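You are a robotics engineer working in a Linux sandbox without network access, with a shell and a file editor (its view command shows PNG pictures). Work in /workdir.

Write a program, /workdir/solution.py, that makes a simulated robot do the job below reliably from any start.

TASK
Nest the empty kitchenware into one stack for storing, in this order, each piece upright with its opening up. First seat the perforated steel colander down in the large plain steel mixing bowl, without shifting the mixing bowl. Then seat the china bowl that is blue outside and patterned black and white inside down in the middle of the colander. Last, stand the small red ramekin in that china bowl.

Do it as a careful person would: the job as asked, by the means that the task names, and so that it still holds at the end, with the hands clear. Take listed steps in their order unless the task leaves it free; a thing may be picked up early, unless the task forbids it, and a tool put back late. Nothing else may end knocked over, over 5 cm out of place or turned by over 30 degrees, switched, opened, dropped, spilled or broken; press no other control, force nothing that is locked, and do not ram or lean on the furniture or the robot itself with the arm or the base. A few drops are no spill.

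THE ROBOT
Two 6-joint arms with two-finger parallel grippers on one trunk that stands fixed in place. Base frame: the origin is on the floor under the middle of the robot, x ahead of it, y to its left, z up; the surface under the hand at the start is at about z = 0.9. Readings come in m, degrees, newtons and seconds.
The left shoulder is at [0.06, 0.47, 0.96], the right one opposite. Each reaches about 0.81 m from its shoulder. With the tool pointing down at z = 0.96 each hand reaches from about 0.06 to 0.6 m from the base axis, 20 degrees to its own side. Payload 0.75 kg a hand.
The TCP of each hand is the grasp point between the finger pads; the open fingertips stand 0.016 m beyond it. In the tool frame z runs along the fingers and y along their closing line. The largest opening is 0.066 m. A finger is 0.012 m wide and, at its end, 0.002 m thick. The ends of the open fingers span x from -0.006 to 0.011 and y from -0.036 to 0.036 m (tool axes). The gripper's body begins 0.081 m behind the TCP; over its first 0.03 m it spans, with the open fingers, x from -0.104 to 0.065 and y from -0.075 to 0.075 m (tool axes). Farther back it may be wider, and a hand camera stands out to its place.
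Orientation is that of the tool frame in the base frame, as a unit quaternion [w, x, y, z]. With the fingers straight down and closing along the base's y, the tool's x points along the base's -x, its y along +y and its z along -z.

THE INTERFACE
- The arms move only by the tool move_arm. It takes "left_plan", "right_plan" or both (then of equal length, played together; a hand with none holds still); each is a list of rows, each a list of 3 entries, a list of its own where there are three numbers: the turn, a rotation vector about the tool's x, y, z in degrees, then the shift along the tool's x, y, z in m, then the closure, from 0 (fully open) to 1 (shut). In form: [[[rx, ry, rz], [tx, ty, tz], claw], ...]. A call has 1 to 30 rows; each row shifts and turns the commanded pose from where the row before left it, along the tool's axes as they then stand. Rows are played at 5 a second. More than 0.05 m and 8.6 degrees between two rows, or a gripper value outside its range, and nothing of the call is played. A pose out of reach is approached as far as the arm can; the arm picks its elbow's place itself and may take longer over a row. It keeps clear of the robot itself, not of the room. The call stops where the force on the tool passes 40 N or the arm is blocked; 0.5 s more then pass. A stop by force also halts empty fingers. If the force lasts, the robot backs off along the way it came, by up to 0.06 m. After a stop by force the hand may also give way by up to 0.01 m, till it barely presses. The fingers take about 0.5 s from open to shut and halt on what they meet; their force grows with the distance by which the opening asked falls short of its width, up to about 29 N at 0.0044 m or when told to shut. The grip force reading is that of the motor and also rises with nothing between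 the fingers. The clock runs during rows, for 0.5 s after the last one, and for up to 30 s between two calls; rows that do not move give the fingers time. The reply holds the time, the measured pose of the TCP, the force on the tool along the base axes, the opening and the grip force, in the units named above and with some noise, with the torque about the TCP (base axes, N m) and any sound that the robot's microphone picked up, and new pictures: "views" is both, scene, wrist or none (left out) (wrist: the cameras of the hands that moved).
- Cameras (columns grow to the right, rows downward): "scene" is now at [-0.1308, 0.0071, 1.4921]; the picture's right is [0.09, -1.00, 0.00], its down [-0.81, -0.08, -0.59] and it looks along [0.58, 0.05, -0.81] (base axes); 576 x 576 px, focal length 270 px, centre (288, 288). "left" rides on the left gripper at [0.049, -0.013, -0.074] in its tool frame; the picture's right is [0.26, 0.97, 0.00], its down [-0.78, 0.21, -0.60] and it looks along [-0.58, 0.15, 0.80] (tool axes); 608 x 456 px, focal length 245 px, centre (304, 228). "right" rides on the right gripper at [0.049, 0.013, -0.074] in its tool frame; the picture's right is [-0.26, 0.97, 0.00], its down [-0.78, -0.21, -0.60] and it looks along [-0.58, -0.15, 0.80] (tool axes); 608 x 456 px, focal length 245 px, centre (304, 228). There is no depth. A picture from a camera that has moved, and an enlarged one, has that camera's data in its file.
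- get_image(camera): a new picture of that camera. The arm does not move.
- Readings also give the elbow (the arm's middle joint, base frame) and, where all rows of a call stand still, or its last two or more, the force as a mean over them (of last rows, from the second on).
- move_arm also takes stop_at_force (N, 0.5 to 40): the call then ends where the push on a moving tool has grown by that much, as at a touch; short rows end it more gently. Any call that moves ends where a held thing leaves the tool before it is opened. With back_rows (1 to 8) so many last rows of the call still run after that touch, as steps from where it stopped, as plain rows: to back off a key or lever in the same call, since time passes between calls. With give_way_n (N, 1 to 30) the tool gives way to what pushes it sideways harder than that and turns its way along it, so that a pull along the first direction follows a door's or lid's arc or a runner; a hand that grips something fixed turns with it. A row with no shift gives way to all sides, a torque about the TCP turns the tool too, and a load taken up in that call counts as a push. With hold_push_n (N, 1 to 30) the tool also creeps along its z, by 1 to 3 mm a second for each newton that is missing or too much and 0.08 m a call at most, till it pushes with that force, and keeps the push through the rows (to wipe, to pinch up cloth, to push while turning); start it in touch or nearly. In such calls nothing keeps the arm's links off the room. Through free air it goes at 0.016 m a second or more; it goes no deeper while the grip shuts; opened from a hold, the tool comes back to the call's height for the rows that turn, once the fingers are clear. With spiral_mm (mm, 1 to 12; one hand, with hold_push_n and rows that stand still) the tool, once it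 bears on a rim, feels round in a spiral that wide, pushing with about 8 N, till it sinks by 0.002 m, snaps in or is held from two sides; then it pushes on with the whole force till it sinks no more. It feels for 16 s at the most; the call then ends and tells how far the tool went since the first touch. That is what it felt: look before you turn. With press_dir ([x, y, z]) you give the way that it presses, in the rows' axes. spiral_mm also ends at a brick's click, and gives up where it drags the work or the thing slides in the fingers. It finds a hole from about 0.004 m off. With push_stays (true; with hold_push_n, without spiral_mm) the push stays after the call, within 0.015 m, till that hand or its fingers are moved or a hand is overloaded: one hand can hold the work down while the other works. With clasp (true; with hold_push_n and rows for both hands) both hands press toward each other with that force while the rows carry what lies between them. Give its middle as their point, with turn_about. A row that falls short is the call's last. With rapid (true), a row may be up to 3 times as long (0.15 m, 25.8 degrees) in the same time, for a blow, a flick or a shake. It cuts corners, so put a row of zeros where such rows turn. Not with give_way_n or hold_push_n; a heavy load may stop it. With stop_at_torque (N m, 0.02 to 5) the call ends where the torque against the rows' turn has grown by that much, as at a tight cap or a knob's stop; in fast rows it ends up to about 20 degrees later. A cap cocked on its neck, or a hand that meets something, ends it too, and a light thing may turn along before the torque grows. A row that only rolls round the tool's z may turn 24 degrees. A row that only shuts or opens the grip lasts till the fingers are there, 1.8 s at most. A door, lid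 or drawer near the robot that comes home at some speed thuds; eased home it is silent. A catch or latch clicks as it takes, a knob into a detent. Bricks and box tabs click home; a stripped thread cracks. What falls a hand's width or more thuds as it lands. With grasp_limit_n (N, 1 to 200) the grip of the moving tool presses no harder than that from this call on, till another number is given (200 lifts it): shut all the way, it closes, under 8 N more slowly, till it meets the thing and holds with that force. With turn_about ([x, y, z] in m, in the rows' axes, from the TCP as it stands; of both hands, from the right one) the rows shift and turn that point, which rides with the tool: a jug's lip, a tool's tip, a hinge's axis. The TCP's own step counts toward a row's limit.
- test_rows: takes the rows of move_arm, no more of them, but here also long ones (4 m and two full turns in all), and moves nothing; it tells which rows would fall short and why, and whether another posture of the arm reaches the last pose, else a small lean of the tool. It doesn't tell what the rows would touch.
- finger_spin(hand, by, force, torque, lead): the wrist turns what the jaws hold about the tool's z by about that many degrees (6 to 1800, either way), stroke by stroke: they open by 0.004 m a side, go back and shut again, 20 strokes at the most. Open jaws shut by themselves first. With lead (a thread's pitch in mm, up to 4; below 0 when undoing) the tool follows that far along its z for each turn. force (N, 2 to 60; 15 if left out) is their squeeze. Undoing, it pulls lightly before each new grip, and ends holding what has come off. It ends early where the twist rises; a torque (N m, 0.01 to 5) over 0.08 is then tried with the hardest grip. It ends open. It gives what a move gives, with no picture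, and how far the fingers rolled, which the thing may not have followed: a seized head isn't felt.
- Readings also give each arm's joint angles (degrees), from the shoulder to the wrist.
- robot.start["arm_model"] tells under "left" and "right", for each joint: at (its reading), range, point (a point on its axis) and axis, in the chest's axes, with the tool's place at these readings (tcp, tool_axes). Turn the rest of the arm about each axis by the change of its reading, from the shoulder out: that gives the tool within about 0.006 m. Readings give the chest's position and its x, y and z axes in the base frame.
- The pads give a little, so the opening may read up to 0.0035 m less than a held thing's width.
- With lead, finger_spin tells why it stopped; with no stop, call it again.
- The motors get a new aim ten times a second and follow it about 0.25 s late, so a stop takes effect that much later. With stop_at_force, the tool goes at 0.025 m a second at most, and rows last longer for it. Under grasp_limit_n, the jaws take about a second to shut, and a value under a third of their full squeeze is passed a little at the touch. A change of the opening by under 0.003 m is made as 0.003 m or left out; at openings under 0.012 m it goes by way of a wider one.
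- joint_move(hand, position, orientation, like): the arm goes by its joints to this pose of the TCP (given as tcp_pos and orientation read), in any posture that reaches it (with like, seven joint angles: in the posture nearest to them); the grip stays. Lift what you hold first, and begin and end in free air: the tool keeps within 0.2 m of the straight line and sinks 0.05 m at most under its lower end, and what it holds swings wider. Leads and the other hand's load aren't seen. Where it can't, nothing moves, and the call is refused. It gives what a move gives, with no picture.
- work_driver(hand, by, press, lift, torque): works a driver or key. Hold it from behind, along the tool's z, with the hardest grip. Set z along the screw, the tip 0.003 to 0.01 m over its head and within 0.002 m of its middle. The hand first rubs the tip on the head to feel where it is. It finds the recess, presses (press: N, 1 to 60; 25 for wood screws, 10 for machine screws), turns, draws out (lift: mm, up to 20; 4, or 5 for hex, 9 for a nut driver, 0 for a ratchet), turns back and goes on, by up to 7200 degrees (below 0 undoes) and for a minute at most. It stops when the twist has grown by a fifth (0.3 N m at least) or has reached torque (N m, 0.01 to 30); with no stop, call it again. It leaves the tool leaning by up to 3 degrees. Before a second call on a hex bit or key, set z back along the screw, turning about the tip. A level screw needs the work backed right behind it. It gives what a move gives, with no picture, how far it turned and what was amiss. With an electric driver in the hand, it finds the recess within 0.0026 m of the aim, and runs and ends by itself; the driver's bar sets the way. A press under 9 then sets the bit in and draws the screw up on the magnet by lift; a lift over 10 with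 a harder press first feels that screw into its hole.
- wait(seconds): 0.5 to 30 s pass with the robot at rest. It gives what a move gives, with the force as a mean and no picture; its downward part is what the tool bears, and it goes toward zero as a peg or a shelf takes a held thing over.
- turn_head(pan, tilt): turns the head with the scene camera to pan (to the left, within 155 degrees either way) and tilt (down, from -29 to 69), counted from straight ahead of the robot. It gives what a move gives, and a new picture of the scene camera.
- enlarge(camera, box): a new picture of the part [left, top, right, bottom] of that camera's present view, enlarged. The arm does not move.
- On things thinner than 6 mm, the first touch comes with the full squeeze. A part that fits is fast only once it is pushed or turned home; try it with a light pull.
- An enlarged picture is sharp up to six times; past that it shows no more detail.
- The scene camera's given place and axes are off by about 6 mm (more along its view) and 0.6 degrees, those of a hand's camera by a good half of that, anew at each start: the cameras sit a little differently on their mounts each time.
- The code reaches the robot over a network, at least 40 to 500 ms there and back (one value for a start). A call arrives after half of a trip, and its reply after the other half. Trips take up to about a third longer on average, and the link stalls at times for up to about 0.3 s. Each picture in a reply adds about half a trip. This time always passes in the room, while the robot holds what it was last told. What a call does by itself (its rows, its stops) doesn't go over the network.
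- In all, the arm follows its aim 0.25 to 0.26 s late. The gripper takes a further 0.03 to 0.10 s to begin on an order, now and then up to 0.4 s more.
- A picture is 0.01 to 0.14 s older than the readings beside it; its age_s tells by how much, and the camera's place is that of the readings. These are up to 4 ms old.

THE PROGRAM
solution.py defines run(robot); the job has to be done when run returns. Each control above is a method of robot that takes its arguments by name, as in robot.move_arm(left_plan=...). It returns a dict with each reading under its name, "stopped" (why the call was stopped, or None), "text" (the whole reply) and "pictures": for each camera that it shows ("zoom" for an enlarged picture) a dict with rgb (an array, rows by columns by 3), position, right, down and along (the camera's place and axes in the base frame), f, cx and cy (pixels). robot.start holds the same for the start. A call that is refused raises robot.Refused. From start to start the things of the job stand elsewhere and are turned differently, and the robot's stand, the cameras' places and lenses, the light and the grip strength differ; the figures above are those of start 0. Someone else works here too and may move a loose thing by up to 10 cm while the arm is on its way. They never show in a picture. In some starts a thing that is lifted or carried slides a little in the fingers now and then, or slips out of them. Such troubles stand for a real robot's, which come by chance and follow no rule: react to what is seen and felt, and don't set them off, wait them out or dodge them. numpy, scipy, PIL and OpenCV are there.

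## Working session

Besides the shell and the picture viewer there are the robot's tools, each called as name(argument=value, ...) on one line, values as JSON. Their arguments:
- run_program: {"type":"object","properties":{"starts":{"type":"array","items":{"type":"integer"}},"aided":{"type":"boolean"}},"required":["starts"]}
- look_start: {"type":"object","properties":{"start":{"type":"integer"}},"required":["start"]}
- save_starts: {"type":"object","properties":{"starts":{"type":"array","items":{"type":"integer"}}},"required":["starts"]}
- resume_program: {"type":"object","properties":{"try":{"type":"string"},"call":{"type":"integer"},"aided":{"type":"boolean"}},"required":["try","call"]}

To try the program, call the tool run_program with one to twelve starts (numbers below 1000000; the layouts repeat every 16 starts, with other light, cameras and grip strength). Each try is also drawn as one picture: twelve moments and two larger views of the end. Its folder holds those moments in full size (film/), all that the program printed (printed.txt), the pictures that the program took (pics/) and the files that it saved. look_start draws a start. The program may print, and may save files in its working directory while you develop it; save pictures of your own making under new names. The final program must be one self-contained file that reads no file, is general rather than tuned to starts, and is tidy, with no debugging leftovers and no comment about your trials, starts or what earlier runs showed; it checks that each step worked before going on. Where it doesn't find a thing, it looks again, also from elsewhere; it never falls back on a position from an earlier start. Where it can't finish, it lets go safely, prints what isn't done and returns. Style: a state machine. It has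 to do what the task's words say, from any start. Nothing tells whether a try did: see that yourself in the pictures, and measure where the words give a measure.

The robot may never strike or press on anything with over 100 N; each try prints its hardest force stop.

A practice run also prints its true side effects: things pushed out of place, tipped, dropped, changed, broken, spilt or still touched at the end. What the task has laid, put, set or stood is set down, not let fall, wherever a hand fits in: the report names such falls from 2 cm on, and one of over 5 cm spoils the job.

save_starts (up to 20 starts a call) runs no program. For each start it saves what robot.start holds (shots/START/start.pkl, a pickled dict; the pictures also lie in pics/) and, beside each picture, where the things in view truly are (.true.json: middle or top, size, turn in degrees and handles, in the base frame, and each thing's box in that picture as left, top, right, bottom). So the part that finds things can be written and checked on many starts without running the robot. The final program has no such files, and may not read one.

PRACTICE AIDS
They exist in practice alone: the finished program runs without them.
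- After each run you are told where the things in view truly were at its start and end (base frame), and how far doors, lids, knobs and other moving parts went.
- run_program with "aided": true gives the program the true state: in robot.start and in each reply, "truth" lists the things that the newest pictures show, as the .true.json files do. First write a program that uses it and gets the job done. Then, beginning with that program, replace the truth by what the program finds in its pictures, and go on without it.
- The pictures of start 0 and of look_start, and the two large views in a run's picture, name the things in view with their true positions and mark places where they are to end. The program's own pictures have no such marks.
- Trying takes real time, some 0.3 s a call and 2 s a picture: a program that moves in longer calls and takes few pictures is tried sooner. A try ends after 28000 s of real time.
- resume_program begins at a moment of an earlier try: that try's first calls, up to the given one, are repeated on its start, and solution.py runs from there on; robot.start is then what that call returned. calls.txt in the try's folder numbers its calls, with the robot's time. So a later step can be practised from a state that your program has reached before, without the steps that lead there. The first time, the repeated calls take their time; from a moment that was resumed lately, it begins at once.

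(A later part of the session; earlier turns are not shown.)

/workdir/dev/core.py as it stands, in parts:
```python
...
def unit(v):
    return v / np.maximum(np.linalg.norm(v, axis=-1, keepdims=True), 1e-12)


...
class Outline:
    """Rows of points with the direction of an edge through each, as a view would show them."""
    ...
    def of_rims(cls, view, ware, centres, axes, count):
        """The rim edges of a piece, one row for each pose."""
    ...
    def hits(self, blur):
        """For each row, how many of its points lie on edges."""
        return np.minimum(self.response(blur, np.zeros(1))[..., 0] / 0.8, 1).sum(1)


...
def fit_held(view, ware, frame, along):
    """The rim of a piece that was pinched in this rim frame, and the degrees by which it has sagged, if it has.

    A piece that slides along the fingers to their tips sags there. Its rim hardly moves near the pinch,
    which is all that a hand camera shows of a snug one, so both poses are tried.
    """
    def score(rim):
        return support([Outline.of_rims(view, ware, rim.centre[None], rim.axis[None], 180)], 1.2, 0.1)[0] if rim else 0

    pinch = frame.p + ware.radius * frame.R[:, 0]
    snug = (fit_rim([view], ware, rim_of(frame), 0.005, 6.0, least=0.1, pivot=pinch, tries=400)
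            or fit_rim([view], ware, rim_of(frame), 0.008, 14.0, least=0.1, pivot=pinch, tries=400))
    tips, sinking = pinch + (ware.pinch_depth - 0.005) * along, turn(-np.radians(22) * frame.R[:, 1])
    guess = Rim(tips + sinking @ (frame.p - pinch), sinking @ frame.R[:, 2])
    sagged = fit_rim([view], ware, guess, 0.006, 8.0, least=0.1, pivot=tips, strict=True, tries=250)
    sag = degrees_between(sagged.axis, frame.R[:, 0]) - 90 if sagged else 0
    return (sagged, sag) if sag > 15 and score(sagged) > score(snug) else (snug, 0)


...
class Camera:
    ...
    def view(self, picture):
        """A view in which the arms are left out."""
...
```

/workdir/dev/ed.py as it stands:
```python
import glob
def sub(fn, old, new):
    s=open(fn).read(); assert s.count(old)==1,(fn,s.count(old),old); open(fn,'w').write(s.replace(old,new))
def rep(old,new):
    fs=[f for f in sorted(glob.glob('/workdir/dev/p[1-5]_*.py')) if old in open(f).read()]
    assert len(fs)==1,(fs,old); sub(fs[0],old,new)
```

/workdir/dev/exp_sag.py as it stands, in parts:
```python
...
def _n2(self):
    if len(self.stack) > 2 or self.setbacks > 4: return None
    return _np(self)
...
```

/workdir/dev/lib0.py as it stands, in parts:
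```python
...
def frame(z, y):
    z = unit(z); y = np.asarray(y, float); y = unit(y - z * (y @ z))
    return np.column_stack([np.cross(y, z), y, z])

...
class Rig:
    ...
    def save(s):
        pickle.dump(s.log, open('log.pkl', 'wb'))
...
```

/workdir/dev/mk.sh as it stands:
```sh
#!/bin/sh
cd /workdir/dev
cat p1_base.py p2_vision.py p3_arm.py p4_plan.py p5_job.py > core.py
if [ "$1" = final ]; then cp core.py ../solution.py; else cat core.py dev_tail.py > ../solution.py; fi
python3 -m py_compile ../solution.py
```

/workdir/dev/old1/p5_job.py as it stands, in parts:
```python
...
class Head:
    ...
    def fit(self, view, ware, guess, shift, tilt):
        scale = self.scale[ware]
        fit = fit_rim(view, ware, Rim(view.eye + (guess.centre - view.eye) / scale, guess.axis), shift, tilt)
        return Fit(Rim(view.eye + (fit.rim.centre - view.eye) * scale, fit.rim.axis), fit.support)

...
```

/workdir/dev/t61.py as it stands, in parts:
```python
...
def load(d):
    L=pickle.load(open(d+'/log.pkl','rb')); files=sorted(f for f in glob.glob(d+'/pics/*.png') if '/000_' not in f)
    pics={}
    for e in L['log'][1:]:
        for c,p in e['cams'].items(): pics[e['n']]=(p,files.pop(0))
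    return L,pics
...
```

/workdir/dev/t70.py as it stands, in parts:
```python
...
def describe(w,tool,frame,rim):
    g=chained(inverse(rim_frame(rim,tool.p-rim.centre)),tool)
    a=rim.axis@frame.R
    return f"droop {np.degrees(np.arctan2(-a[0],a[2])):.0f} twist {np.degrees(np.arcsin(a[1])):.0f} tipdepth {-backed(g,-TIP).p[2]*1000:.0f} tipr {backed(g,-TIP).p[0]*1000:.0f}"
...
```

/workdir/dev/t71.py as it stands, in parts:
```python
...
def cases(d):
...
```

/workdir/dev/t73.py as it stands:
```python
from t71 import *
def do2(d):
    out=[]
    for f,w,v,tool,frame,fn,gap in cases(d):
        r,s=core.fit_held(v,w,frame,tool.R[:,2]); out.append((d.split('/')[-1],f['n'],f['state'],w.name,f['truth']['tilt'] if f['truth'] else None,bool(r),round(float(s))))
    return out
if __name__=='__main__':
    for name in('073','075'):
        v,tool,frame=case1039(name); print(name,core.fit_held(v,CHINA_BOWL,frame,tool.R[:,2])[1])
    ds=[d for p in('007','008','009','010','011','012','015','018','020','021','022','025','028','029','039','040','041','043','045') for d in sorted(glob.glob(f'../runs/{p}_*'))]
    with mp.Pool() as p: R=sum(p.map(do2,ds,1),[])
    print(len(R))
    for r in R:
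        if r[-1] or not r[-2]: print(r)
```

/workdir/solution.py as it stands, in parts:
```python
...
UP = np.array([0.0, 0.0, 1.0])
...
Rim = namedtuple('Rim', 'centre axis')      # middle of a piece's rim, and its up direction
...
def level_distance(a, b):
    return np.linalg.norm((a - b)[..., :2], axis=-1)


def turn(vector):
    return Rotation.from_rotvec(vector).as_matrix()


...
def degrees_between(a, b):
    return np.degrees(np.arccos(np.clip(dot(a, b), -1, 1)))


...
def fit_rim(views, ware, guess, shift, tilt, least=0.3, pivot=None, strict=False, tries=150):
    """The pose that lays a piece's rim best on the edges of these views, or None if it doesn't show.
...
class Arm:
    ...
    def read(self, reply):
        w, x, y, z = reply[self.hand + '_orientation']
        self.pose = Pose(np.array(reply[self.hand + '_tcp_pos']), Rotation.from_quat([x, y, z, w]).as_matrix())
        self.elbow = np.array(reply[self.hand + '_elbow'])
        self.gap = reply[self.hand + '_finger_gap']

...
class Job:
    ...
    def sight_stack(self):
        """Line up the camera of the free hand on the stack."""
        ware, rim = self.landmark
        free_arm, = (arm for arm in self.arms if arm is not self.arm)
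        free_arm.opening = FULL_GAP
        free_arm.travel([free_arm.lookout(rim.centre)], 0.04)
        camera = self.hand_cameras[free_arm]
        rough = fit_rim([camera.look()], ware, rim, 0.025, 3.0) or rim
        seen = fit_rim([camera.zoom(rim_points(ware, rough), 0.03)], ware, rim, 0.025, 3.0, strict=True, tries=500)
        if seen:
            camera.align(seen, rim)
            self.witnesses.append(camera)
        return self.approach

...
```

View /tmp/a.png

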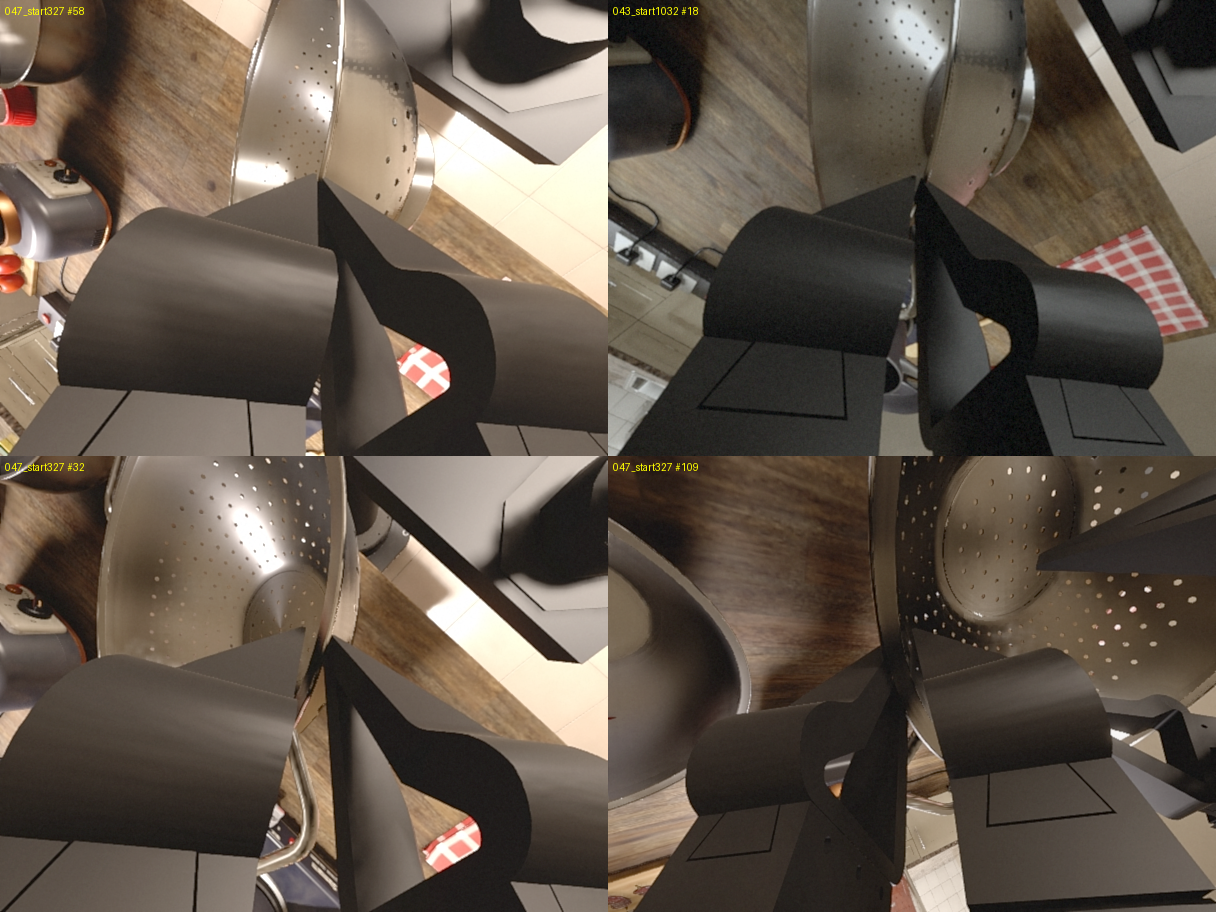

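```bash
cd /workdir/dev && python3 - <<'E'
from ed import rep
rep('''    tips, sinking = pinch + (ware.pinch_depth - 0.005) * along, turn(-np.radians(22) * frame.R[:, 1])
    guess = Rim(tips + sinking @ (frame.p - pinch), sinking @ frame.R[:, 2])
    sagged = fit_rim([view], ware, guess, 0.006, 8.0, least=0.1, pivot=tips, strict=True, tries=250)
    sag = degrees_between(sagged.axis, frame.R[:, 0]) - 90 if sagged else 0
    return (sagged, sag) if sag > 15 and score(sagged) > score(snug) else (snug, 0)
''','''    fits = [(snug, 0)]
    for depth, degrees in ((0.005, 22), (0.0, 45)):
        tips, sinking = pinch + (ware.pinch_depth - depth) * along, turn(-np.radians(degrees) * frame.R[:, 1])
        guess = Rim(tips + sinking @ (frame.p - pinch), sinking @ frame.R[:, 2])
        rim = fit_rim([view], ware, guess, 0.006, 8.0, least=0.1, pivot=tips, strict=True, tries=250)
        sag = degrees_between(rim.axis, frame.R[:, 0]) - 90 if rim else 0
        if 15 < sag < 60:
            fits.append((rim, sag))
    return max(fits, key=lambda fit: score(fit[0]))
''')
rep("which is all that a hand camera shows of a snug one, so both poses are tried.","which is all that a hand camera shows of a snug one, so sagged poses are tried as well.")
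rep('''        """Line up the camera of the free hand on the stack."""
        ware, rim = self.landmark
        free_arm, = (arm for arm in self.arms if arm is not self.arm)
''','''        """Line up the camera of the free hand on the stack, unless it would be in the way there."""
        ware, rim = self.landmark
        free_arm, = (arm for arm in self.arms if arm is not self.arm)
        if level_distance(self.rim.centre, free_arm.shoulder) < level_distance(rim.centre, free_arm.shoulder) - 0.06:
            return self.approach
''')
E
./mk.sh; cp solution_v4.py ../solution.py
sed -i "s/'043','045')/'043','045','046','047')/" t73.py
python3 - <<'E'
s=open('t73.py').read()
s=s.replace("bool(r),round(float(s))))","round(float(degrees_between(r.axis,UP))) if r else None,bool(r),round(float(s))))")
s=s.replace("if r[-1] or not r[-2]: print(r)","if r[-1] or not r[-2] or (r[4] is not None and abs(r[4]-r[5])>14): print(r)")
open('t73.py','w').write(s)
E
time python3 t73.py
python3 - <<'E'
import glob,re,pickle,numpy as np
n=0
for f in sorted(glob.glob('../runs/*/log.pkl')):
    try: L=pickle.load(open(f,'rb')); F=L['fits']
    except Exception: continue
    if int(f.split('/')[2][:3])<7: continue
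    for i,x in enumerate(F):
        if x.get('state')=='close_in' and x['truth']:
            s=[y for y in F[:i] if y.get('state')=='sight_stack' and y['truth']]
            if not s: continue
            sh=np.array([.06,.47 if x['views'][0]['cam']=='right' else -.47]); n+=1
            d=np.linalg.norm(x['guess'][0][:2]-sh)-np.linalg.norm(s[-1]['guess'][0][:2]-sh)
            if d<.1: print(f.split('/')[2],x['n'],x['ware'],round(d,3))
print(n)
E
```

```text
073 22.363577936451705
075 24.94223227871187
761
('009_start26', 59, 'carry', 'china bowl', 16, 65, True, 59)
('009_start34', 53, 'carry', 'china bowl', 32, 23, True, 29)
('010_start29', 52, 'carry', 'china bowl', 31, 40, True, 42)
('012_start108', 20, 'carry', 'colander', 10, 10, True, 21)
('043_start1032', 18, 'lift', 'colander', 51, 47, True, 47)
('046_start1039', 19, 'lift', 'colander', 22, 24, True, 23)
('047_start1039', 130, 'lift', 'china bowl', 24, 19, True, 18)
('047_start325', 132, 'lift', 'china bowl', 21, 23, True, 22)
('047_start326', 38, 'lift', 'colander', 26, 29, True, 28)
('047_start327', 32, 'lift', 'colander', 26, 28, True, 31)
('047_start327', 58, 'lift', 'colander', 48, 47, True, 58)
('047_start329', 44, 'lift', 'colander', 24, 18, True, 17)
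('047_start329', 126, 'lift', 'china bowl', 26, 23, True, 23)
028_start9 42 colander -0.008
029_start4 35 colander -0.002
029_start7 47 colander -0.003
029_start8 42 colander 0.004
033_start6 43 colander 0.089
035_start8 45 colander 0.093
039_start310 89 colander -0.302
040_start311 50 colander -0.204
047_start327 84 colander -0.326
047_start327 104 colander -0.327
575
real	2m46.846s
user	5m24.239s
sys	0m3.873s
```

```bash
cd /workdir/dev && cat > t75.py <<'E'
from t71 import *
_f=core.fit_rim
ims=[]
for d,n in(('009_start26',59),('047_start327',58),('043_start1032',18),('010_start29',52)):
  for f,w,v,tool,frame,fn,gap in cases('../runs/'+d):
    if f['n']!=n: continue
    im=(255*(v.rgb/255)**.7).astype(np.uint8).copy(); cols=[(0,255,0),(255,255,0),(255,0,0),(0,255,255)]
    def fr(*a,**k):
        r=_f(*a,**k); rim=S['r']; o=Outline.of_rims(v,w,rim.centre[None],rim.axis[None],180); c=cols.pop(0)
        print(d,bool(r),round(S['s'],2),'hits',round(o.hits(1.2)[0]/o.seen.shape[1],2),describe(w,tool,frame,rim),'edge-on',round(90-degrees_between(rim.axis,unit(v.eye-rim.centre))),'gap',gap)
        for p in o.pixels[0][o.seen[0]]: cv2.circle(im,(int(p[0]),int(p[1])),2,c,-1)
        return r
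    core.fit_rim=fr; core.fit_held(v,w,frame,tool.R[:,2]); ims.append(im)
Image.fromarray(np.vstack([np.hstack(ims[:2]),np.hstack(ims[2:])])).save('/tmp/a.png')
E
python3 t75.py
```

```text
009_start26 True 0.74 hits 0.12 droop 1 twist 4 tipdepth 26 tipr 87 edge-on 31 gap 0.003
009_start26 True 0.79 hits 0.15 droop -2 twist -3 tipdepth 8 tipr 93 edge-on 39 gap 0.003
009_start26 True 0.75 hits 0.37 droop 75 twist 27 tipdepth -6 tipr 108 edge-on 0 gap 0.003
047_start327 False 0.32 hits 0.07 droop 13 twist -6 tipdepth 15 tipr 101 edge-on 30 gap 0.0014
047_start327 True 0.34 hits 0.08 droop 13 twist -4 tipdepth 13 tipr 101 edge-on 31 gap 0.0014
047_start327 False 0.31 hits 0.12 droop 30 twist -4 tipdepth 0 tipr 106 edge-on 26 gap 0.0014
047_start327 True 0.72 hits 0.25 droop 59 twist -3 tipdepth -3 tipr 112 edge-on 12 gap 0.0014
043_start1032 True 0.39 hits 0.06 droop 5 twist -8 tipdepth 20 tipr 104 edge-on 24 gap 0.0019
043_start1032 True 0.53 hits 0.16 droop 46 twist 0 tipdepth -5 tipr 122 edge-on 17 gap 0.0019
043_start1032 True 0.54 hits 0.16 droop 47 twist -0 tipdepth -3 tipr 117 edge-on 16 gap 0.0019
010_start29 False 0.48 hits 0.13 droop 14 twist 5 tipdepth 23 tipr 86 edge-on 24 gap 0.0059
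010_start29 True 0.56 hits 0.16 droop 20 twist -1 tipdepth 16 tipr 75 edge-on 29 gap 0.0059
010_start29 True 0.75 hits 0.31 droop 43 twist -10 tipdepth -8 tipr 97 edge-on 24 gap 0.0059
010_start29 True 0.75 hits 0.3 droop 43 twist -11 tipdepth -7 tipr 96 edge-on 23 gap 0.0059
```

View /tmp/a.png

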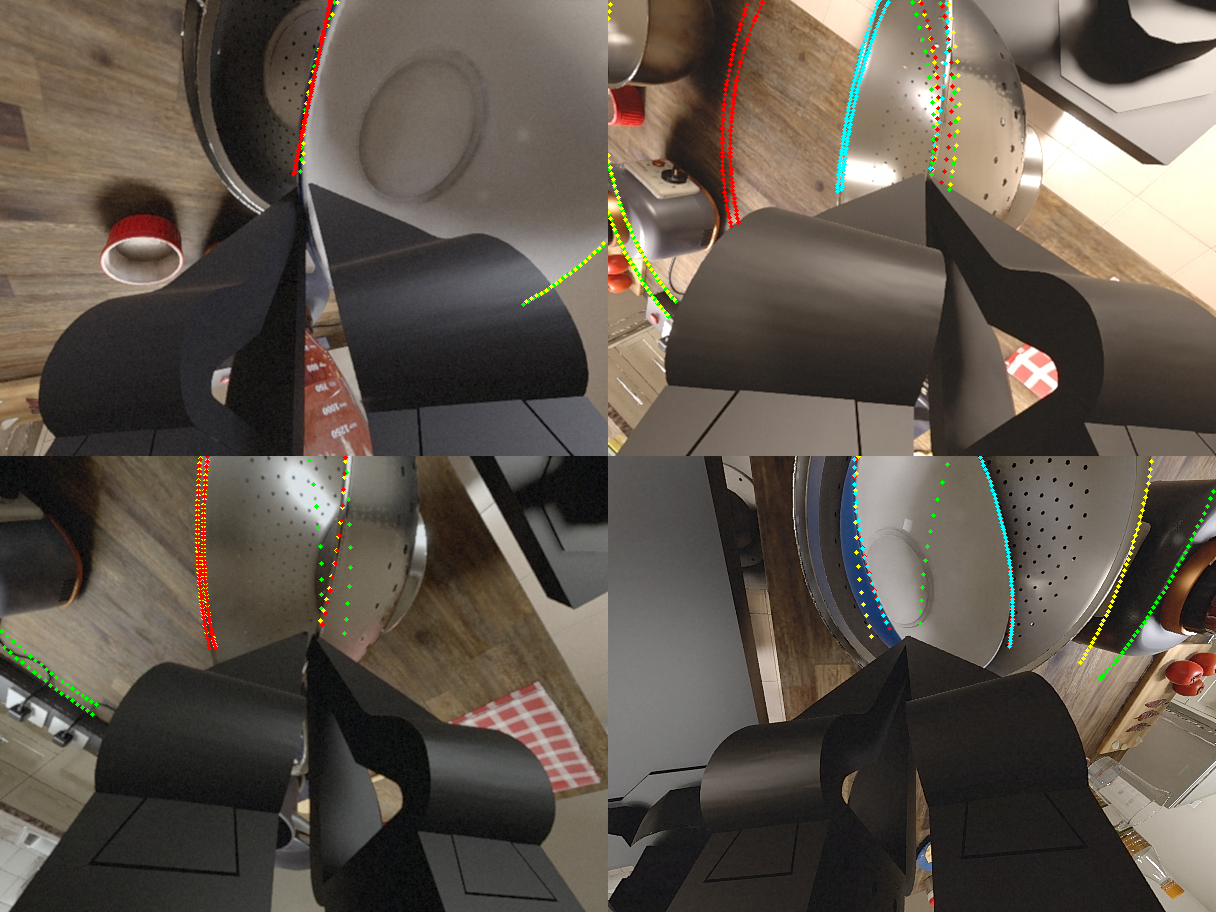

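```bash
cd /workdir/dev && python3 - <<'E'
from ed import rep
rep('''        if 15 < sag < 60:
''','''        if sag > 15 and degrees_between(rim.axis, unit(view.eye - rim.centre)) < 83:       # edge-on, any line would fit
''')
E
./mk.sh; cp solution_v4.py ../solution.py; time python3 t73.py
cat core.py dev_tail.py exp_sag.py | sed 's/if len(self.stack) > 2 or self.setbacks > 4: return None/if len(self.stack) > 2: return None/' > ../solution.py; python3 -m py_compile ../solution.py
```

```text
073 22.363577936451705
075 24.94223227871187
761
('009_start34', 53, 'carry', 'china bowl', 32, 23, True, 29)
('010_start29', 52, 'carry', 'china bowl', 31, 40, True, 42)
('012_start108', 20, 'carry', 'colander', 10, 10, True, 21)
('028_start8', 43, 'carry', 'colander', 5, 55, True, 61)
('043_start1032', 18, 'lift', 'colander', 51, 47, True, 47)
('046_start1039', 19, 'lift', 'colander', 22, 24, True, 23)
('047_start1039', 130, 'lift', 'china bowl', 24, 19, True, 18)
('047_start325', 132, 'lift', 'china bowl', 21, 23, True, 22)
('047_start326', 38, 'lift', 'colander', 26, 29, True, 28)
('047_start327', 32, 'lift', 'colander', 26, 28, True, 31)
('047_start327', 58, 'lift', 'colander', 48, 47, True, 58)
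('047_start329', 44, 'lift', 'colander', 24, 18, True, 17)
('047_start329', 126, 'lift', 'china bowl', 26, 23, True, 23)
real	2m45.993s
user	5m23.792s
sys	0m3.480s
```

run_program(starts=[327,330,331,332,333,334], aided=true)

```text
start 327: the program ran to its end; ended at 205 s after 161 calls; force stops 0; side effects: none; picture: runs/048_start327/film.png
truly, at the start (base frame, m): colander middle [0.46, 0.23, 0.962], turned -90.0 degrees; steel mixing bowl middle [0.398, -0.125, 0.962], turned -174.0 degrees; serving bowl middle [0.365, -0.418, 0.937], turned -7.0 degrees; ramekin middle [0.634, -0.264, 0.923], turned 123.0 degrees; hot plate knob middle [0.62, 0.437, 0.942], turned to -90.0 degrees (shut -90.0, open 90.0); tea towel middle [0.415, 0.761, 0.903], its own corners [[0.315, 0.634, 0.901], [0.321, 0.634, 0.903], [0.32, 0.642, 0.904], [0.317, 0.645, 0.907]], 26% lying open; left table drawer middle [0.499, 0.54, 0.765], slid to 0.0 (shut 0.0, open 0.34)
truly, at the end (base frame, m): colander middle [0.399, -0.126, 0.974], turned -47.0 degrees; steel mixing bowl middle [0.399, -0.126, 0.962], turned -173.0 degrees; serving bowl middle [0.402, -0.122, 0.971], turned -27.0 degrees; ramekin middle [0.634, -0.264, 0.923], turned 123.0 degrees; pork rind middle [0.605, -0.525, 0.946], turned -72.0 degrees; pork rind middle [0.631, -0.526, 0.957], turned -104.0 degrees; pork rind middle [0.631, -0.535, 0.939], turned -68.0 degrees; pork rind middle [0.654, -0.491, 0.945], turned -147.0 degrees; pork rind middle [0.658, -0.467, 0.948], turned -142.0 degrees; pork rind middle [0.637, -0.567, 0.931], turned -36.0 degrees; pork rind middle [0.65, -0.579, 0.95], turned -49.0 degrees; pork rind middle [0.654, -0.514, 0.933], turned -166.0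 degrees; pork rind middle [0.671, -0.543, 0.958], turned 22.0 degrees; pork rind middle [0.664, -0.558, 0.941], turned -25.0 degrees; large glass bowl middle [0.665, -0.525, 0.938], turned -90.0 degrees; pork rind middle [0.669, -0.53, 0.941], turned 174.0 degrees
truly, parts that move: hot plate knob turns from -90 (shut) to 90 (open) degrees: -90 at the start, -90 to -90 on the way, -90 at the end; left table drawer slides from 0 (shut) to 340 (open) mm: 0 at the start, 0 to 0 on the way, 0 at the end; blender speed dial turns from -60 (shut) to 60 (open) degrees: -60 at the start, -60 to -60 on the way, -60 at the end; blender pulse button slides from 0 (shut) to 3 (open) mm: -0 at the start, -0 to -0 on the way, -0 at the end; middle table drawer slides from 0 (shut) to 340 (open) mm: 0 at the start, 0 to 0 on the way, 0 at the end; right table drawer slides from 0 (shut) to 340 (open) mm: 0 at the start, 0 to 0 on the way, 0 at the end
SAGGED colander 8 -> 0 at 12 gap 0.0
colander: it is not in the fingers
SAGGED china bowl 0 -> 21 at 10 gap 0.0133
china bowl: it hangs askew in the fingers
Not done: nesting the ramekin.

start 330: the program ran to its end; ended at 296 s after 218 calls; force stops 0; side effects: none; picture: runs/048_start330/film.png
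truly, at the start (base frame, m): colander middle [0.41, 0.23, 0.962], turned -90.0 degrees; steel mixing bowl middle [0.378, -0.082, 0.962], turned 1.0 degrees; serving bowl middle [0.326, -0.382, 0.937], turned 96.0 degrees; ramekin middle [0.643, -0.227, 0.923], turned 154.0 degrees; hot plate knob middle [0.57, 0.437, 0.942], turned to -90.0 degrees (shut -90.0, open 90.0); tea towel middle [0.365, 0.761, 0.903], its own corners [[0.265, 0.634, 0.901], [0.271, 0.634, 0.903], [0.27, 0.642, 0.904], [0.267, 0.645, 0.907]], 26% lying open; blender pulse button middle [0.603, -0.08, 0.949], slid to -0.0 (shut 0.0, open 0.003); left table drawer middle [0.449, 0.54, 0.765], slid to 0.0 (shut 0.0, open 0.34); blender lid middle [0.695, -0.049, 1.248], turned 89.0 degrees; clear filler cap middle [0.695, -0.048, 1.245], turned 89.0 degrees; saucepan middle [0.664, 0.548, 1.032], turned 142.0 degrees; blender jar middle [0.695, -0.061, 1.138], turned 89.0 degrees; blender speed dial middle [0.599, -0.034, 0.948], turned to -60.0 degrees (shut -60.0, open 60.0)
truly, at the end (base frame, m): colander middle [0.38, -0.081, 0.974], turned -92.0 degrees; steel mixing bowl middle [0.38, -0.081, 0.962], turned 3.0 degrees; serving bowl middle [0.38, -0.08, 0.971], turned 153.0 degrees; ramekin middle [0.643, -0.227, 0.923], turned 154.0 degrees; pork rind middle [0.555, -0.525, 0.946], turned -73.0 degrees; pork rind middle [0.581, -0.526, 0.957], turned -104.0 degrees; pork rind middle [0.581, -0.535, 0.939], turned -68.0 degrees; pork rind middle [0.586, -0.48, 0.934], turned -150.0 degrees; pork rind middle [0.608, -0.467, 0.948], turned -142.0 degrees; pork rind middle [0.604, -0.492, 0.945], turned -147.0 degrees; pork rind middle [0.587, -0.567, 0.931], turned -36.0 degrees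; pork rind middle [0.604, -0.515, 0.933], turned -166.0 degrees; pork rind middle [0.6, -0.579, 0.95], turned -49.0 degrees; pork rind middle [0.621, -0.543, 0.958], turned 22.0 degrees; pork rind middle [0.613, -0.558, 0.941], turned -25.0 degrees; pork rind middle [0.619, -0.53, 0.941], turned 174.0 degrees
truly, parts that move: hot plate knob turns from -90 (shut) to 90 (open) degrees: -90 at the start, -90 to -90 on the way, -90 at the end; blender pulse button slides from 0 (shut) to 3 (open) mm: -0 at the start, -0 to -0 on the way, -0 at the end; left table drawer slides from 0 (shut) to 340 (open) mm: 0 at the start, 0 to 0 on the way, 0 at the end; blender speed dial turns from -60 (shut) to 60 (open) degrees: -60 at the start, -60 to -60 on the way, -60 at the end; middle table drawer slides from 0 (shut) to 340 (open) mm: 0 at the start, 0 to 0 on the way, 0 at the end; right table drawer slides from 0 (shut) to 340 (open) mm: 0 at the start, 0 to 0 on the way, 0 at the end
SAGGED colander 6 -> 24 at 7 gap 0.0116
colander: it has sagged in the fingers
colander: it is not where it was
china bowl: a move ended early: stopped in row 12 (right hand): the held thing left the tool; the commanded pose is now the measured one
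SAGGED china bowl 3 -> 22 at 9 gap 0.0139
china bowl: it hangs askew in the fingers
china bowl: a move ended early: stopped in row 29 (right hand): the held thing left the tool; the commanded pose is now the measured one
Not done: nesting the ramekin.

start 331: the program ran to its end; ended at 217 s after 172 calls; force stops 0; side effects: none; picture: runs/048_start331/film.png
truly, at the start (base frame, m): colander middle [0.41, 0.28, 0.962], turned -90.0 degrees; steel mixing bowl middle [0.4, 0.0, 0.962], turned -90.0 degrees; serving bowl middle [0.362, -0.327, 0.937], turned 75.0 degrees; ramekin middle [0.614, -0.273, 0.923], turned -94.0 degrees; pork rind middle [0.555, -0.475, 0.946], turned -72.0 degrees; pork rind middle [0.581, -0.476, 0.957], turned -104.0 degrees; hot plate knob middle [0.57, 0.487, 0.942], turned to -90.0 degrees (shut -90.0, open 90.0); pork rind middle [0.567, -0.46, 0.932], turned -95.0 degrees; pork rind middle [0.581, -0.485, 0.939], turned -68.0 degrees; pork rind middle [0.586, -0.43, 0.934], turned -150.0 degrees; pork rind middle [0.587, -0.517, 0.931], turned -36.0 degrees; pork rind middle [0.6, -0.529, 0.95], turned -49.0 degrees; pork rind middle [0.604, -0.441, 0.945], turned -147.0 degrees; pork rind middle [0.608, -0.417, 0.948], turned -142.0 degrees; pork rind middle [0.604, -0.464, 0.933], turned -166.0 degrees; pork rind middle [0.621, -0.493, 0.958], turned 22.0 degrees
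truly, at the end (base frame, m): colander middle [0.399, -0.001, 0.974], turned -20.0 degrees; steel mixing bowl middle [0.399, 0.0, 0.962], turned -93.0 degrees; serving bowl middle [0.401, 0.002, 0.971], turned 42.0 degrees; ramekin middle [0.614, -0.273, 0.923], turned -94.0 degrees; pork rind middle [0.555, -0.475, 0.946], turned -72.0 degrees; pork rind middle [0.581, -0.476, 0.957], turned -104.0 degrees; pork rind middle [0.581, -0.485, 0.939], turned -68.0 degrees; pork rind middle [0.587, -0.517, 0.931], turned -36.0 degrees; pork rind middle [0.6, -0.529, 0.95], turned -49.0 degrees; pork rind middle [0.604, -0.441, 0.945], turned -147.0 degrees; pork rind middle [0.608, -0.417, 0.948], turned -142.0 degrees; pork rind middle [0.621, -0.493, 0.958], turned 22.0 degrees; pork rind middle [0.614, -0.508, 0.941], turned -25.0 degrees; pork rind middle [0.619, -0.48, 0.941], turned 174.0 degrees; large glass bowl middle [0.615, -0.475, 0.938], turned -90.0 degrees; pork rind middle [0.638, -0.454, 0.944], turned 141.0 degrees
truly, parts that move: hot plate knob turns from -90 (shut) to 90 (open) degrees: -90 at the start, -90 to -90 on the way, -90 at the end; left table drawer slides from 0 (shut) to 340 (open) mm: 0 at the start, 0 to 0 on the way, 0 at the end; blender speed dial turns from -60 (shut) to 60 (open) degrees: -60 at the start, -60 to -60 on the way, -60 at the end; middle table drawer slides from 0 (shut) to 340 (open) mm: 0 at the start, 0 to 0 on the way, 0 at the end; blender pulse button slides from 0 (shut) to 3 (open) mm: -0 at the start, -0 to -0 on the way, -0 at the end; right table drawer slides from 0 (shut) to 340 (open) mm: 0 at the start, 0 to 0 on the way, 0 at the end
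SAGGED colander 0 -> 25 at 6 gap 0.0141
colander: it hangs askew in the fingers
colander: a move ended early: stopped in row 11 (left hand): the held thing left the tool; the commanded pose is now the measured one
SAGGED china bowl 2 -> 21 at 8 gap 0.0131
china bowl: it hangs askew in the fingers
Not done: nesting the ramekin.

start 332: the program ran to its end; ended at 245 s after 175 calls; force stops 0; side effects: none; picture: runs/048_start332/film.png
truly, at the start (base frame, m): colander middle [0.46, 0.28, 0.962], turned -90.0 degrees; steel mixing bowl middle [0.45, 0.0, 0.962], turned -90.0 degrees; serving bowl middle [0.448, -0.295, 0.937], turned -179.0 degrees; ramekin middle [0.696, -0.283, 0.923], turned 78.0 degrees; pork rind middle [0.605, -0.475, 0.946], turned -72.0 degrees; hot plate knob middle [0.62, 0.487, 0.942], turned to -90.0 degrees (shut -90.0, open 90.0); pork rind middle [0.631, -0.476, 0.957], turned -104.0 degrees; pork rind middle [0.631, -0.485, 0.939], turned -68.0 degrees; pork rind middle [0.636, -0.43, 0.934], turned -150.0 degrees; pork rind middle [0.637, -0.517, 0.931], turned -36.0 degrees; pork rind middle [0.65, -0.529, 0.95], turned -49.0 degrees; pork rind middle [0.654, -0.441, 0.945], turned -147.0 degrees; pork rind middle [0.658, -0.417, 0.948], turned -142.0 degrees; pork rind middle [0.654, -0.464, 0.933], turned -166.0 degrees; pork rind middle [0.671, -0.493, 0.958], turned 22.0 degrees; pork rind middle [0.664, -0.508, 0.941], turned -25.0 degrees
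truly, at the end (base frame, m): colander middle [0.451, -0.003, 0.974], turned -78.0 degrees; steel mixing bowl middle [0.45, -0.003, 0.962], turned -91.0 degrees; serving bowl middle [0.452, 0.0, 0.971], turned 154.0 degrees; ramekin middle [0.696, -0.283, 0.923], turned 78.0 degrees; pork rind middle [0.631, -0.476, 0.957], turned -104.0 degrees; pork rind middle [0.637, -0.517, 0.931], turned -36.0 degrees; pork rind middle [0.65, -0.529, 0.95], turned -49.0 degrees; pork rind middle [0.654, -0.441, 0.945], turned -147.0 degrees; pork rind middle [0.671, -0.493, 0.958], turned 22.0 degrees; pork rind middle [0.664, -0.508, 0.941], turned -25.0 degrees; pork rind middle [0.669, -0.48, 0.941], turned 174.0 degrees; large glass bowl middle [0.665, -0.475, 0.938], turned -90.0 degrees; pork rind middle [0.684, -0.528, 0.949], turned -23.0 degrees; pork rind middle [0.688, -0.454, 0.944], turned 141.0 degrees; pork rind middle [0.702, -0.448, 0.963], turned 115.0 degrees; pork rind middle [0.699, -0.498, 0.943], turned 63.0 degrees
truly, parts that move: hot plate knob turns from -90 (shut) to 90 (open) degrees: -90 at the start, -90 to -90 on the way, -90 at the end; left table drawer slides from 0 (shut) to 340 (open) mm: 0 at the start, 0 to 0 on the way, 0 at the end; blender speed dial turns from -60 (shut) to 60 (open) degrees: -60 at the start, -60 to -60 on the way, -60 at the end; middle table drawer slides from 0 (shut) to 340 (open) mm: 0 at the start, 0 to 0 on the way, 0 at the end; blender pulse button slides from 0 (shut) to 3 (open) mm: -0 at the start, -0 to -0 on the way, -0 at the end; right table drawer slides from 0 (shut) to 340 (open) mm: 0 at the start, 0 to 0 on the way, 0 at the end
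SAGGED colander 2 -> 18 at 6 gap 0.0128
colander: it hangs askew in the fingers
SAGGED china bowl 1 -> 22 at 11 gap 0.0076
china bowl: it has sagged in the fingers
Not done: nesting the ramekin.

start 333: the program ran to its end; ended at 241 s after 190 calls; force stops 0; side effects: none; picture: runs/048_start333/film.png
truly, at the start (base frame, m): colander middle [0.41, 0.28, 0.962], turned -90.0 degrees; steel mixing bowl middle [0.4, 0.0, 0.962], turned -90.0 degrees; serving bowl middle [0.379, -0.328, 0.937], turned 103.0 degrees; ramekin middle [0.568, -0.256, 0.923], turned -26.0 degrees; pork rind middle [0.555, -0.475, 0.946], turned -72.0 degrees; pork rind middle [0.581, -0.476, 0.957], turned -104.0 degrees; hot plate knob middle [0.57, 0.487, 0.942], turned to -90.0 degrees (shut -90.0, open 90.0); pork rind middle [0.567, -0.46, 0.932], turned -95.0 degrees; pork rind middle [0.581, -0.485, 0.939], turned -68.0 degrees; pork rind middle [0.586, -0.43, 0.934], turned -150.0 degrees; pork rind middle [0.587, -0.517, 0.931], turned -36.0 degrees; pork rind middle [0.6, -0.529, 0.95], turned -49.0 degrees; pork rind middle [0.604, -0.441, 0.945], turned -147.0 degrees; pork rind middle [0.608, -0.417, 0.948], turned -142.0 degrees; pork rind middle [0.604, -0.464, 0.933], turned -166.0 degrees; pork rind middle [0.621, -0.493, 0.958], turned 22.0 degrees
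truly, at the end (base frame, m): colander middle [0.404, 0.003, 0.974], turned -76.0 degrees; steel mixing bowl middle [0.404, 0.003, 0.962], turned -88.0 degrees; serving bowl middle [0.401, -0.002, 0.971], turned 43.0 degrees; ramekin middle [0.568, -0.256, 0.923], turned -26.0 degrees; pork rind middle [0.555, -0.475, 0.946], turned -72.0 degrees; pork rind middle [0.581, -0.476, 0.957], turned -104.0 degrees; pork rind middle [0.567, -0.46, 0.932], turned -95.0 degrees; pork rind middle [0.581, -0.485, 0.939], turned -68.0 degrees; pork rind middle [0.587, -0.517, 0.931], turned -36.0 degrees; pork rind middle [0.6, -0.529, 0.95], turned -49.0 degrees; pork rind middle [0.604, -0.441, 0.945], turned -147.0 degrees; pork rind middle [0.608, -0.417, 0.948], turned -142.0 degrees; pork rind middle [0.604, -0.464, 0.933], turned -166.0 degrees; pork rind middle [0.621, -0.493, 0.958], turned 22.0 degrees; pork rind middle [0.614, -0.508, 0.941], turned -25.0 degrees; pork rind middle [0.619, -0.48, 0.941], turned 174.0 degrees
truly, parts that move: hot plate knob turns from -90 (shut) to 90 (open) degrees: -90 at the start, -90 to -90 on the way, -90 at the end; left table drawer slides from 0 (shut) to 340 (open) mm: 0 at the start, 0 to 0 on the way, 0 at the end; blender speed dial turns from -60 (shut) to 60 (open) degrees: -60 at the start, -60 to -60 on the way, -60 at the end; middle table drawer slides from 0 (shut) to 340 (open) mm: 0 at the start, 0 to 0 on the way, 0 at the end; blender pulse button slides from 0 (shut) to 3 (open) mm: -0 at the start, -0 to -0 on the way, -0 at the end; right table drawer slides from 0 (shut) to 340 (open) mm: 0 at the start, 0 to 0 on the way, 0 at the end
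SAGGED colander 6 -> 18 at 9 gap 0.0086
colander: it has sagged in the fingers
colander: it is not in the fingers
SAGGED china bowl 4 -> 34 at 9 gap 0.0162
china bowl: it hangs askew in the fingers
Not done: nesting the ramekin.

start 334: the program ran to its end; ended at 243 s after 188 calls; force stops 0; side effects: none; picture: runs/048_start334/film.png
truly, at the start (base frame, m): colander middle [0.51, 0.28, 0.962], turned -90.0 degrees; steel mixing bowl middle [0.5, 0.0, 0.962], turned -90.0 degrees; serving bowl middle [0.444, -0.284, 0.937], turned 2.0 degrees; ramekin middle [0.647, -0.232, 0.923], turned -31.0 degrees; hot plate knob middle [0.67, 0.487, 0.942], turned to -90.0 degrees (shut -90.0, open 90.0); pork rind middle [0.681, -0.476, 0.957], turned -104.0 degrees; pork rind middle [0.681, -0.485, 0.939], turned -68.0 degrees
truly, at the end (base frame, m): colander middle [0.504, -0.001, 0.974], turned -74.0 degrees; steel mixing bowl middle [0.503, -0.001, 0.962], turned -89.0 degrees; serving bowl middle [0.505, 0.0, 0.971], turned -101.0 degrees; ramekin middle [0.647, -0.232, 0.923], turned -31.0 degrees; pork rind middle [0.681, -0.476, 0.957], turned -104.0 degrees; pork rind middle [0.681, -0.485, 0.939], turned -68.0 degrees
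truly, parts that move: hot plate knob turns from -90 (shut) to 90 (open) degrees: -90 at the start, -90 to -90 on the way, -90 at the end; left table drawer slides from 0 (shut) to 340 (open) mm: 0 at the start, 0 to 0 on the way, 0 at the end; blender speed dial turns from -60 (shut) to 60 (open) degrees: -60 at the start, -60 to -60 on the way, -60 at the end; blender pulse button slides from 0 (shut) to 3 (open) mm: -0 at the start, -0 to -0 on the way, -0 at the end; middle table drawer slides from 0 (shut) to 340 (open) mm: 0 at the start, 0 to 0 on the way, 0 at the end; right table drawer slides from 0 (shut) to 340 (open) mm: 0 at the start, 0 to 0 on the way, 0 at the end
SAGGED colander 7 -> 26 at 7 gap 0.0107
colander: it has sagged in the fingers
SAGGED china bowl 3 -> 23 at 10 gap 0.008
china bowl: it does not go down into the stack
china bowl: a move ended early: stopped in row 25 (right hand): the held thing left the tool; the commanded pose is now the measured one
Not done: nesting the ramekin.
```

```bash
cd /workdir && cp dev/solution_v4.py solution.py; cd dev; diff solution_v4.py core.py; sed -i "s/for d,n in((.*)):$/for d,n in(('028_start8',43),('048_start334',None),('047_start327',58),('043_start1032',18)):/" t75.py; grep -A14 "SAGGED china" ../runs/048_start334/dev.txt | sed -E 's/move=\[[^]]*\] //' | cut -c1-190
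```

```text
391a392,414
> def fit_held(view, ware, frame, along):
>     """The rim of a piece that was pinched in this rim frame, and the degrees by which it has sagged, if it has.
> 
>     A piece that slides along the fingers to their tips sags there. Its rim hardly moves near the pinch,
>     which is all that a hand camera shows of a snug one, so sagged poses are tried as well.
>     """
>     def score(rim):
>         return support([Outline.of_rims(view, ware, rim.centre[None], rim.axis[None], 180)], 1.2, 0.1)[0] if rim else 0
> 
>     pinch = frame.p + ware.radius * frame.R[:, 0]
>     snug = (fit_rim([view], ware, rim_of(frame), 0.005, 6.0, least=0.1, pivot=pinch, tries=400)
>             or fit_rim([view], ware, rim_of(frame), 0.008, 14.0, least=0.1, pivot=pinch, tries=400))
>     fits = [(snug, 0)]
>     for depth, degrees in ((0.005, 22), (0.0, 45)):
>         tips, sinking = pinch + (ware.pinch_depth - depth) * along, turn(-np.radians(degrees) * frame.R[:, 1])
>         guess = Rim(tips + sinking @ (frame.p - pinch), sinking @ frame.R[:, 2])
>         rim = fit_rim([view], ware, guess, 0.006, 8.0, least=0.1, pivot=tips, strict=True, tries=250)
>         sag = degrees_between(rim.axis, frame.R[:, 0]) - 90 if rim else 0
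>         if sag > 15 and degrees_between(rim.axis, unit(view.eye - rim.centre)) < 83:       # edge-on, any line would fit
>             fits.append((rim, sag))
>     return max(fits, key=lambda fit: score(fit[0]))
> 
> 
786,789c809,818
< def rolling_up(arm, ware, pose, rim, outward):
<     """Poses from a pinch on a standing piece that tip it over the far edge of its foot, until it hangs."""
<     edge = foot_of(ware, rim) - ware.wall[0][0] * outward
<     places = [edge + turn(angle * np.cross(outward, UP)) @ (pose.p - edge) for angle in np.radians([0, 10, 25, 40, 55])]
---
> def rolling_up(arm, ware, pose, rim, outward, sag):
>     """Poses from a pinch on a standing piece that tip it over the far edge of its foot, until it hangs at this sag.
> 
>     They are drawn back by as much as its rim tips forward, so that it needs no more room than it had.
>     """
>     edge, angles = foot_of(ware, rim) - ware.wall[0][0] * outward, np.radians(np.linspace(0, sag, 5))
>     tips = [turn(angle * np.cross(outward, UP)) for angle in angles]
>     far_rim = rim.centre - ware.radius * outward - edge
>     drawn_back = max((far_rim - tip @ far_rim) @ outward for tip in tips)
>     places = [edge + drawn_back * outward + tip @ (pose.p - edge) for tip in tips]
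929a959,960
> PRIED_SAG = 55                  # by so many degrees
> MOST_SAG = 30                   # a piece that is over the stack already is lowered with up to this much
958a990
>         self.sag = 0                # by how many degrees the piece has swung down in the fingers
1129,1130c1161,1162
<     def feel(self):
<         """Measure with the hand camera how the piece sits in the fingers; it mostly pivots about the pinch."""
---
>     def feel(self, most_sag):
>         """Measure with the hand camera how the piece sits in the fingers."""
1133,1139c1165,1170
<         pivot = frame.p + self.ware.radius * frame.R[:, 0]
<         for shift, tilt in ((0.005, 6.0), (0.008, 14.0)):
<             rim = fit_rim([view], self.ware, rim_of(frame), shift, tilt, least=0.1, pivot=pivot, tries=400)
<             if rim:
<                 change = chained(inverse(self.grip), self.grip_on(rim))
<                 self.grip, self.read_grip = chained(self.grip, change), chained(self.read_grip, change)
<                 return
---
>         rim, self.sag = fit_held(view, self.ware, frame, self.arm.pose.R[:, 2])
>         if self.sag > most_sag:
>             raise Setback('it has sagged in the fingers')
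>         if rim:
>             change = chained(inverse(self.grip), self.grip_on(rim))
>             self.grip, self.read_grip = chained(self.grip, change), chained(self.read_grip, change)
1150c1181,1182
<         if up[1:] and arm.gap > PRIED_GAP:      # it hangs lower, and has to be rolled onto its foot
---
>         sag = PRIED_SAG if arm.gap > PRIED_GAP else self.sag
>         if up[1:] and sag:          # it hangs lower, and has to be rolled onto its foot
1153c1185
<             up = rolling_up(arm, self.ware, up[0], self.rim, self.pinch.outward)
---
>             up = rolling_up(arm, self.ware, up[0], self.rim, self.pinch.outward, sag)
1255c1287
<         """Line up the camera of the free hand on the stack."""
---
>         """Line up the camera of the free hand on the stack, unless it would be in the way there."""
1257a1290,1291
>         if level_distance(self.rim.centre, free_arm.shoulder) < level_distance(rim.centre, free_arm.shoulder) - 0.06:
>             return self.approach
1292c1326
<         self.way_up, self.way_over = [self.arm.pose], []
---
>         self.way_up, self.way_over, self.sag = [self.arm.pose], [], 0
1302c1336
<         self.feel()
---
>         self.feel(0)
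1312c1346
<         self.feel()
---
>         self.feel(MOST_SAG)
SAGGED china bowl 3 -> 23 at 10 gap 0.008
   #126 fit chi r s=0.49 FAIL axis=[-7.5 -3.5] err=[ 6.2 18.1 49.8] true=[ 397. -326. 1068.] tilt 23
   #126 fit chi r s=0.84 axis=[-4.5 22.4] err=[0.7 5.7 4.3] true=[ 397. -326. 1068.] tilt 23
   #126 fit chi r s=0.84 axis=[-4.7 20.8] err=[-0.4 10.2 -2.1] true=[ 397. -326. 1068.] tilt 23
   #126 fit chi r s=0.82 axis=[-5.  20.2] err=[-1.6 12.4 -5.1] true=[ 397. -326. 1068.] tilt 23
      fit_held SAG 0
   #127 r t=158.6 p=[ 401.8 -397.4 1140.2] lag=[  5.6  -0.9 -10.1] F=8 gap=2.3 over=-16 
== carry china bowl t=158.6
      plan_seating side 20 tip 12 foot [ 0.   0.  20.6] now [-101.  -324.8   81. ] grip [r 98 d 17 [41. 14.]] read [r 98 d 15 [41. 14.]]
   #128 r t=163.4 p=[ 462.3 -101.3 1143.2] lag=[ -0.   -1.1 -11.6] F=20 gap=2.6 over=-22 
   #129 fit chi r s=0.67 axis=[-10.  -17.4] err=[ 1.1 -3.5 14.8] true=[ 513.  -17. 1135.] tilt 21
   #129 fit chi r s=0.65 axis=[-18.4 -10.5] err=[7.9 3.9 4.2] true=[ 513.  -17. 1135.] tilt 21
   #129 fit chi r s=0.44 FAIL axis=[11.6 -0.8] err=[-10.1   9.2 -49.4] true=[ 513.  -17. 1135.] tilt 21
      fit_held SAG 0
== lower china bowl t=163.4
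```

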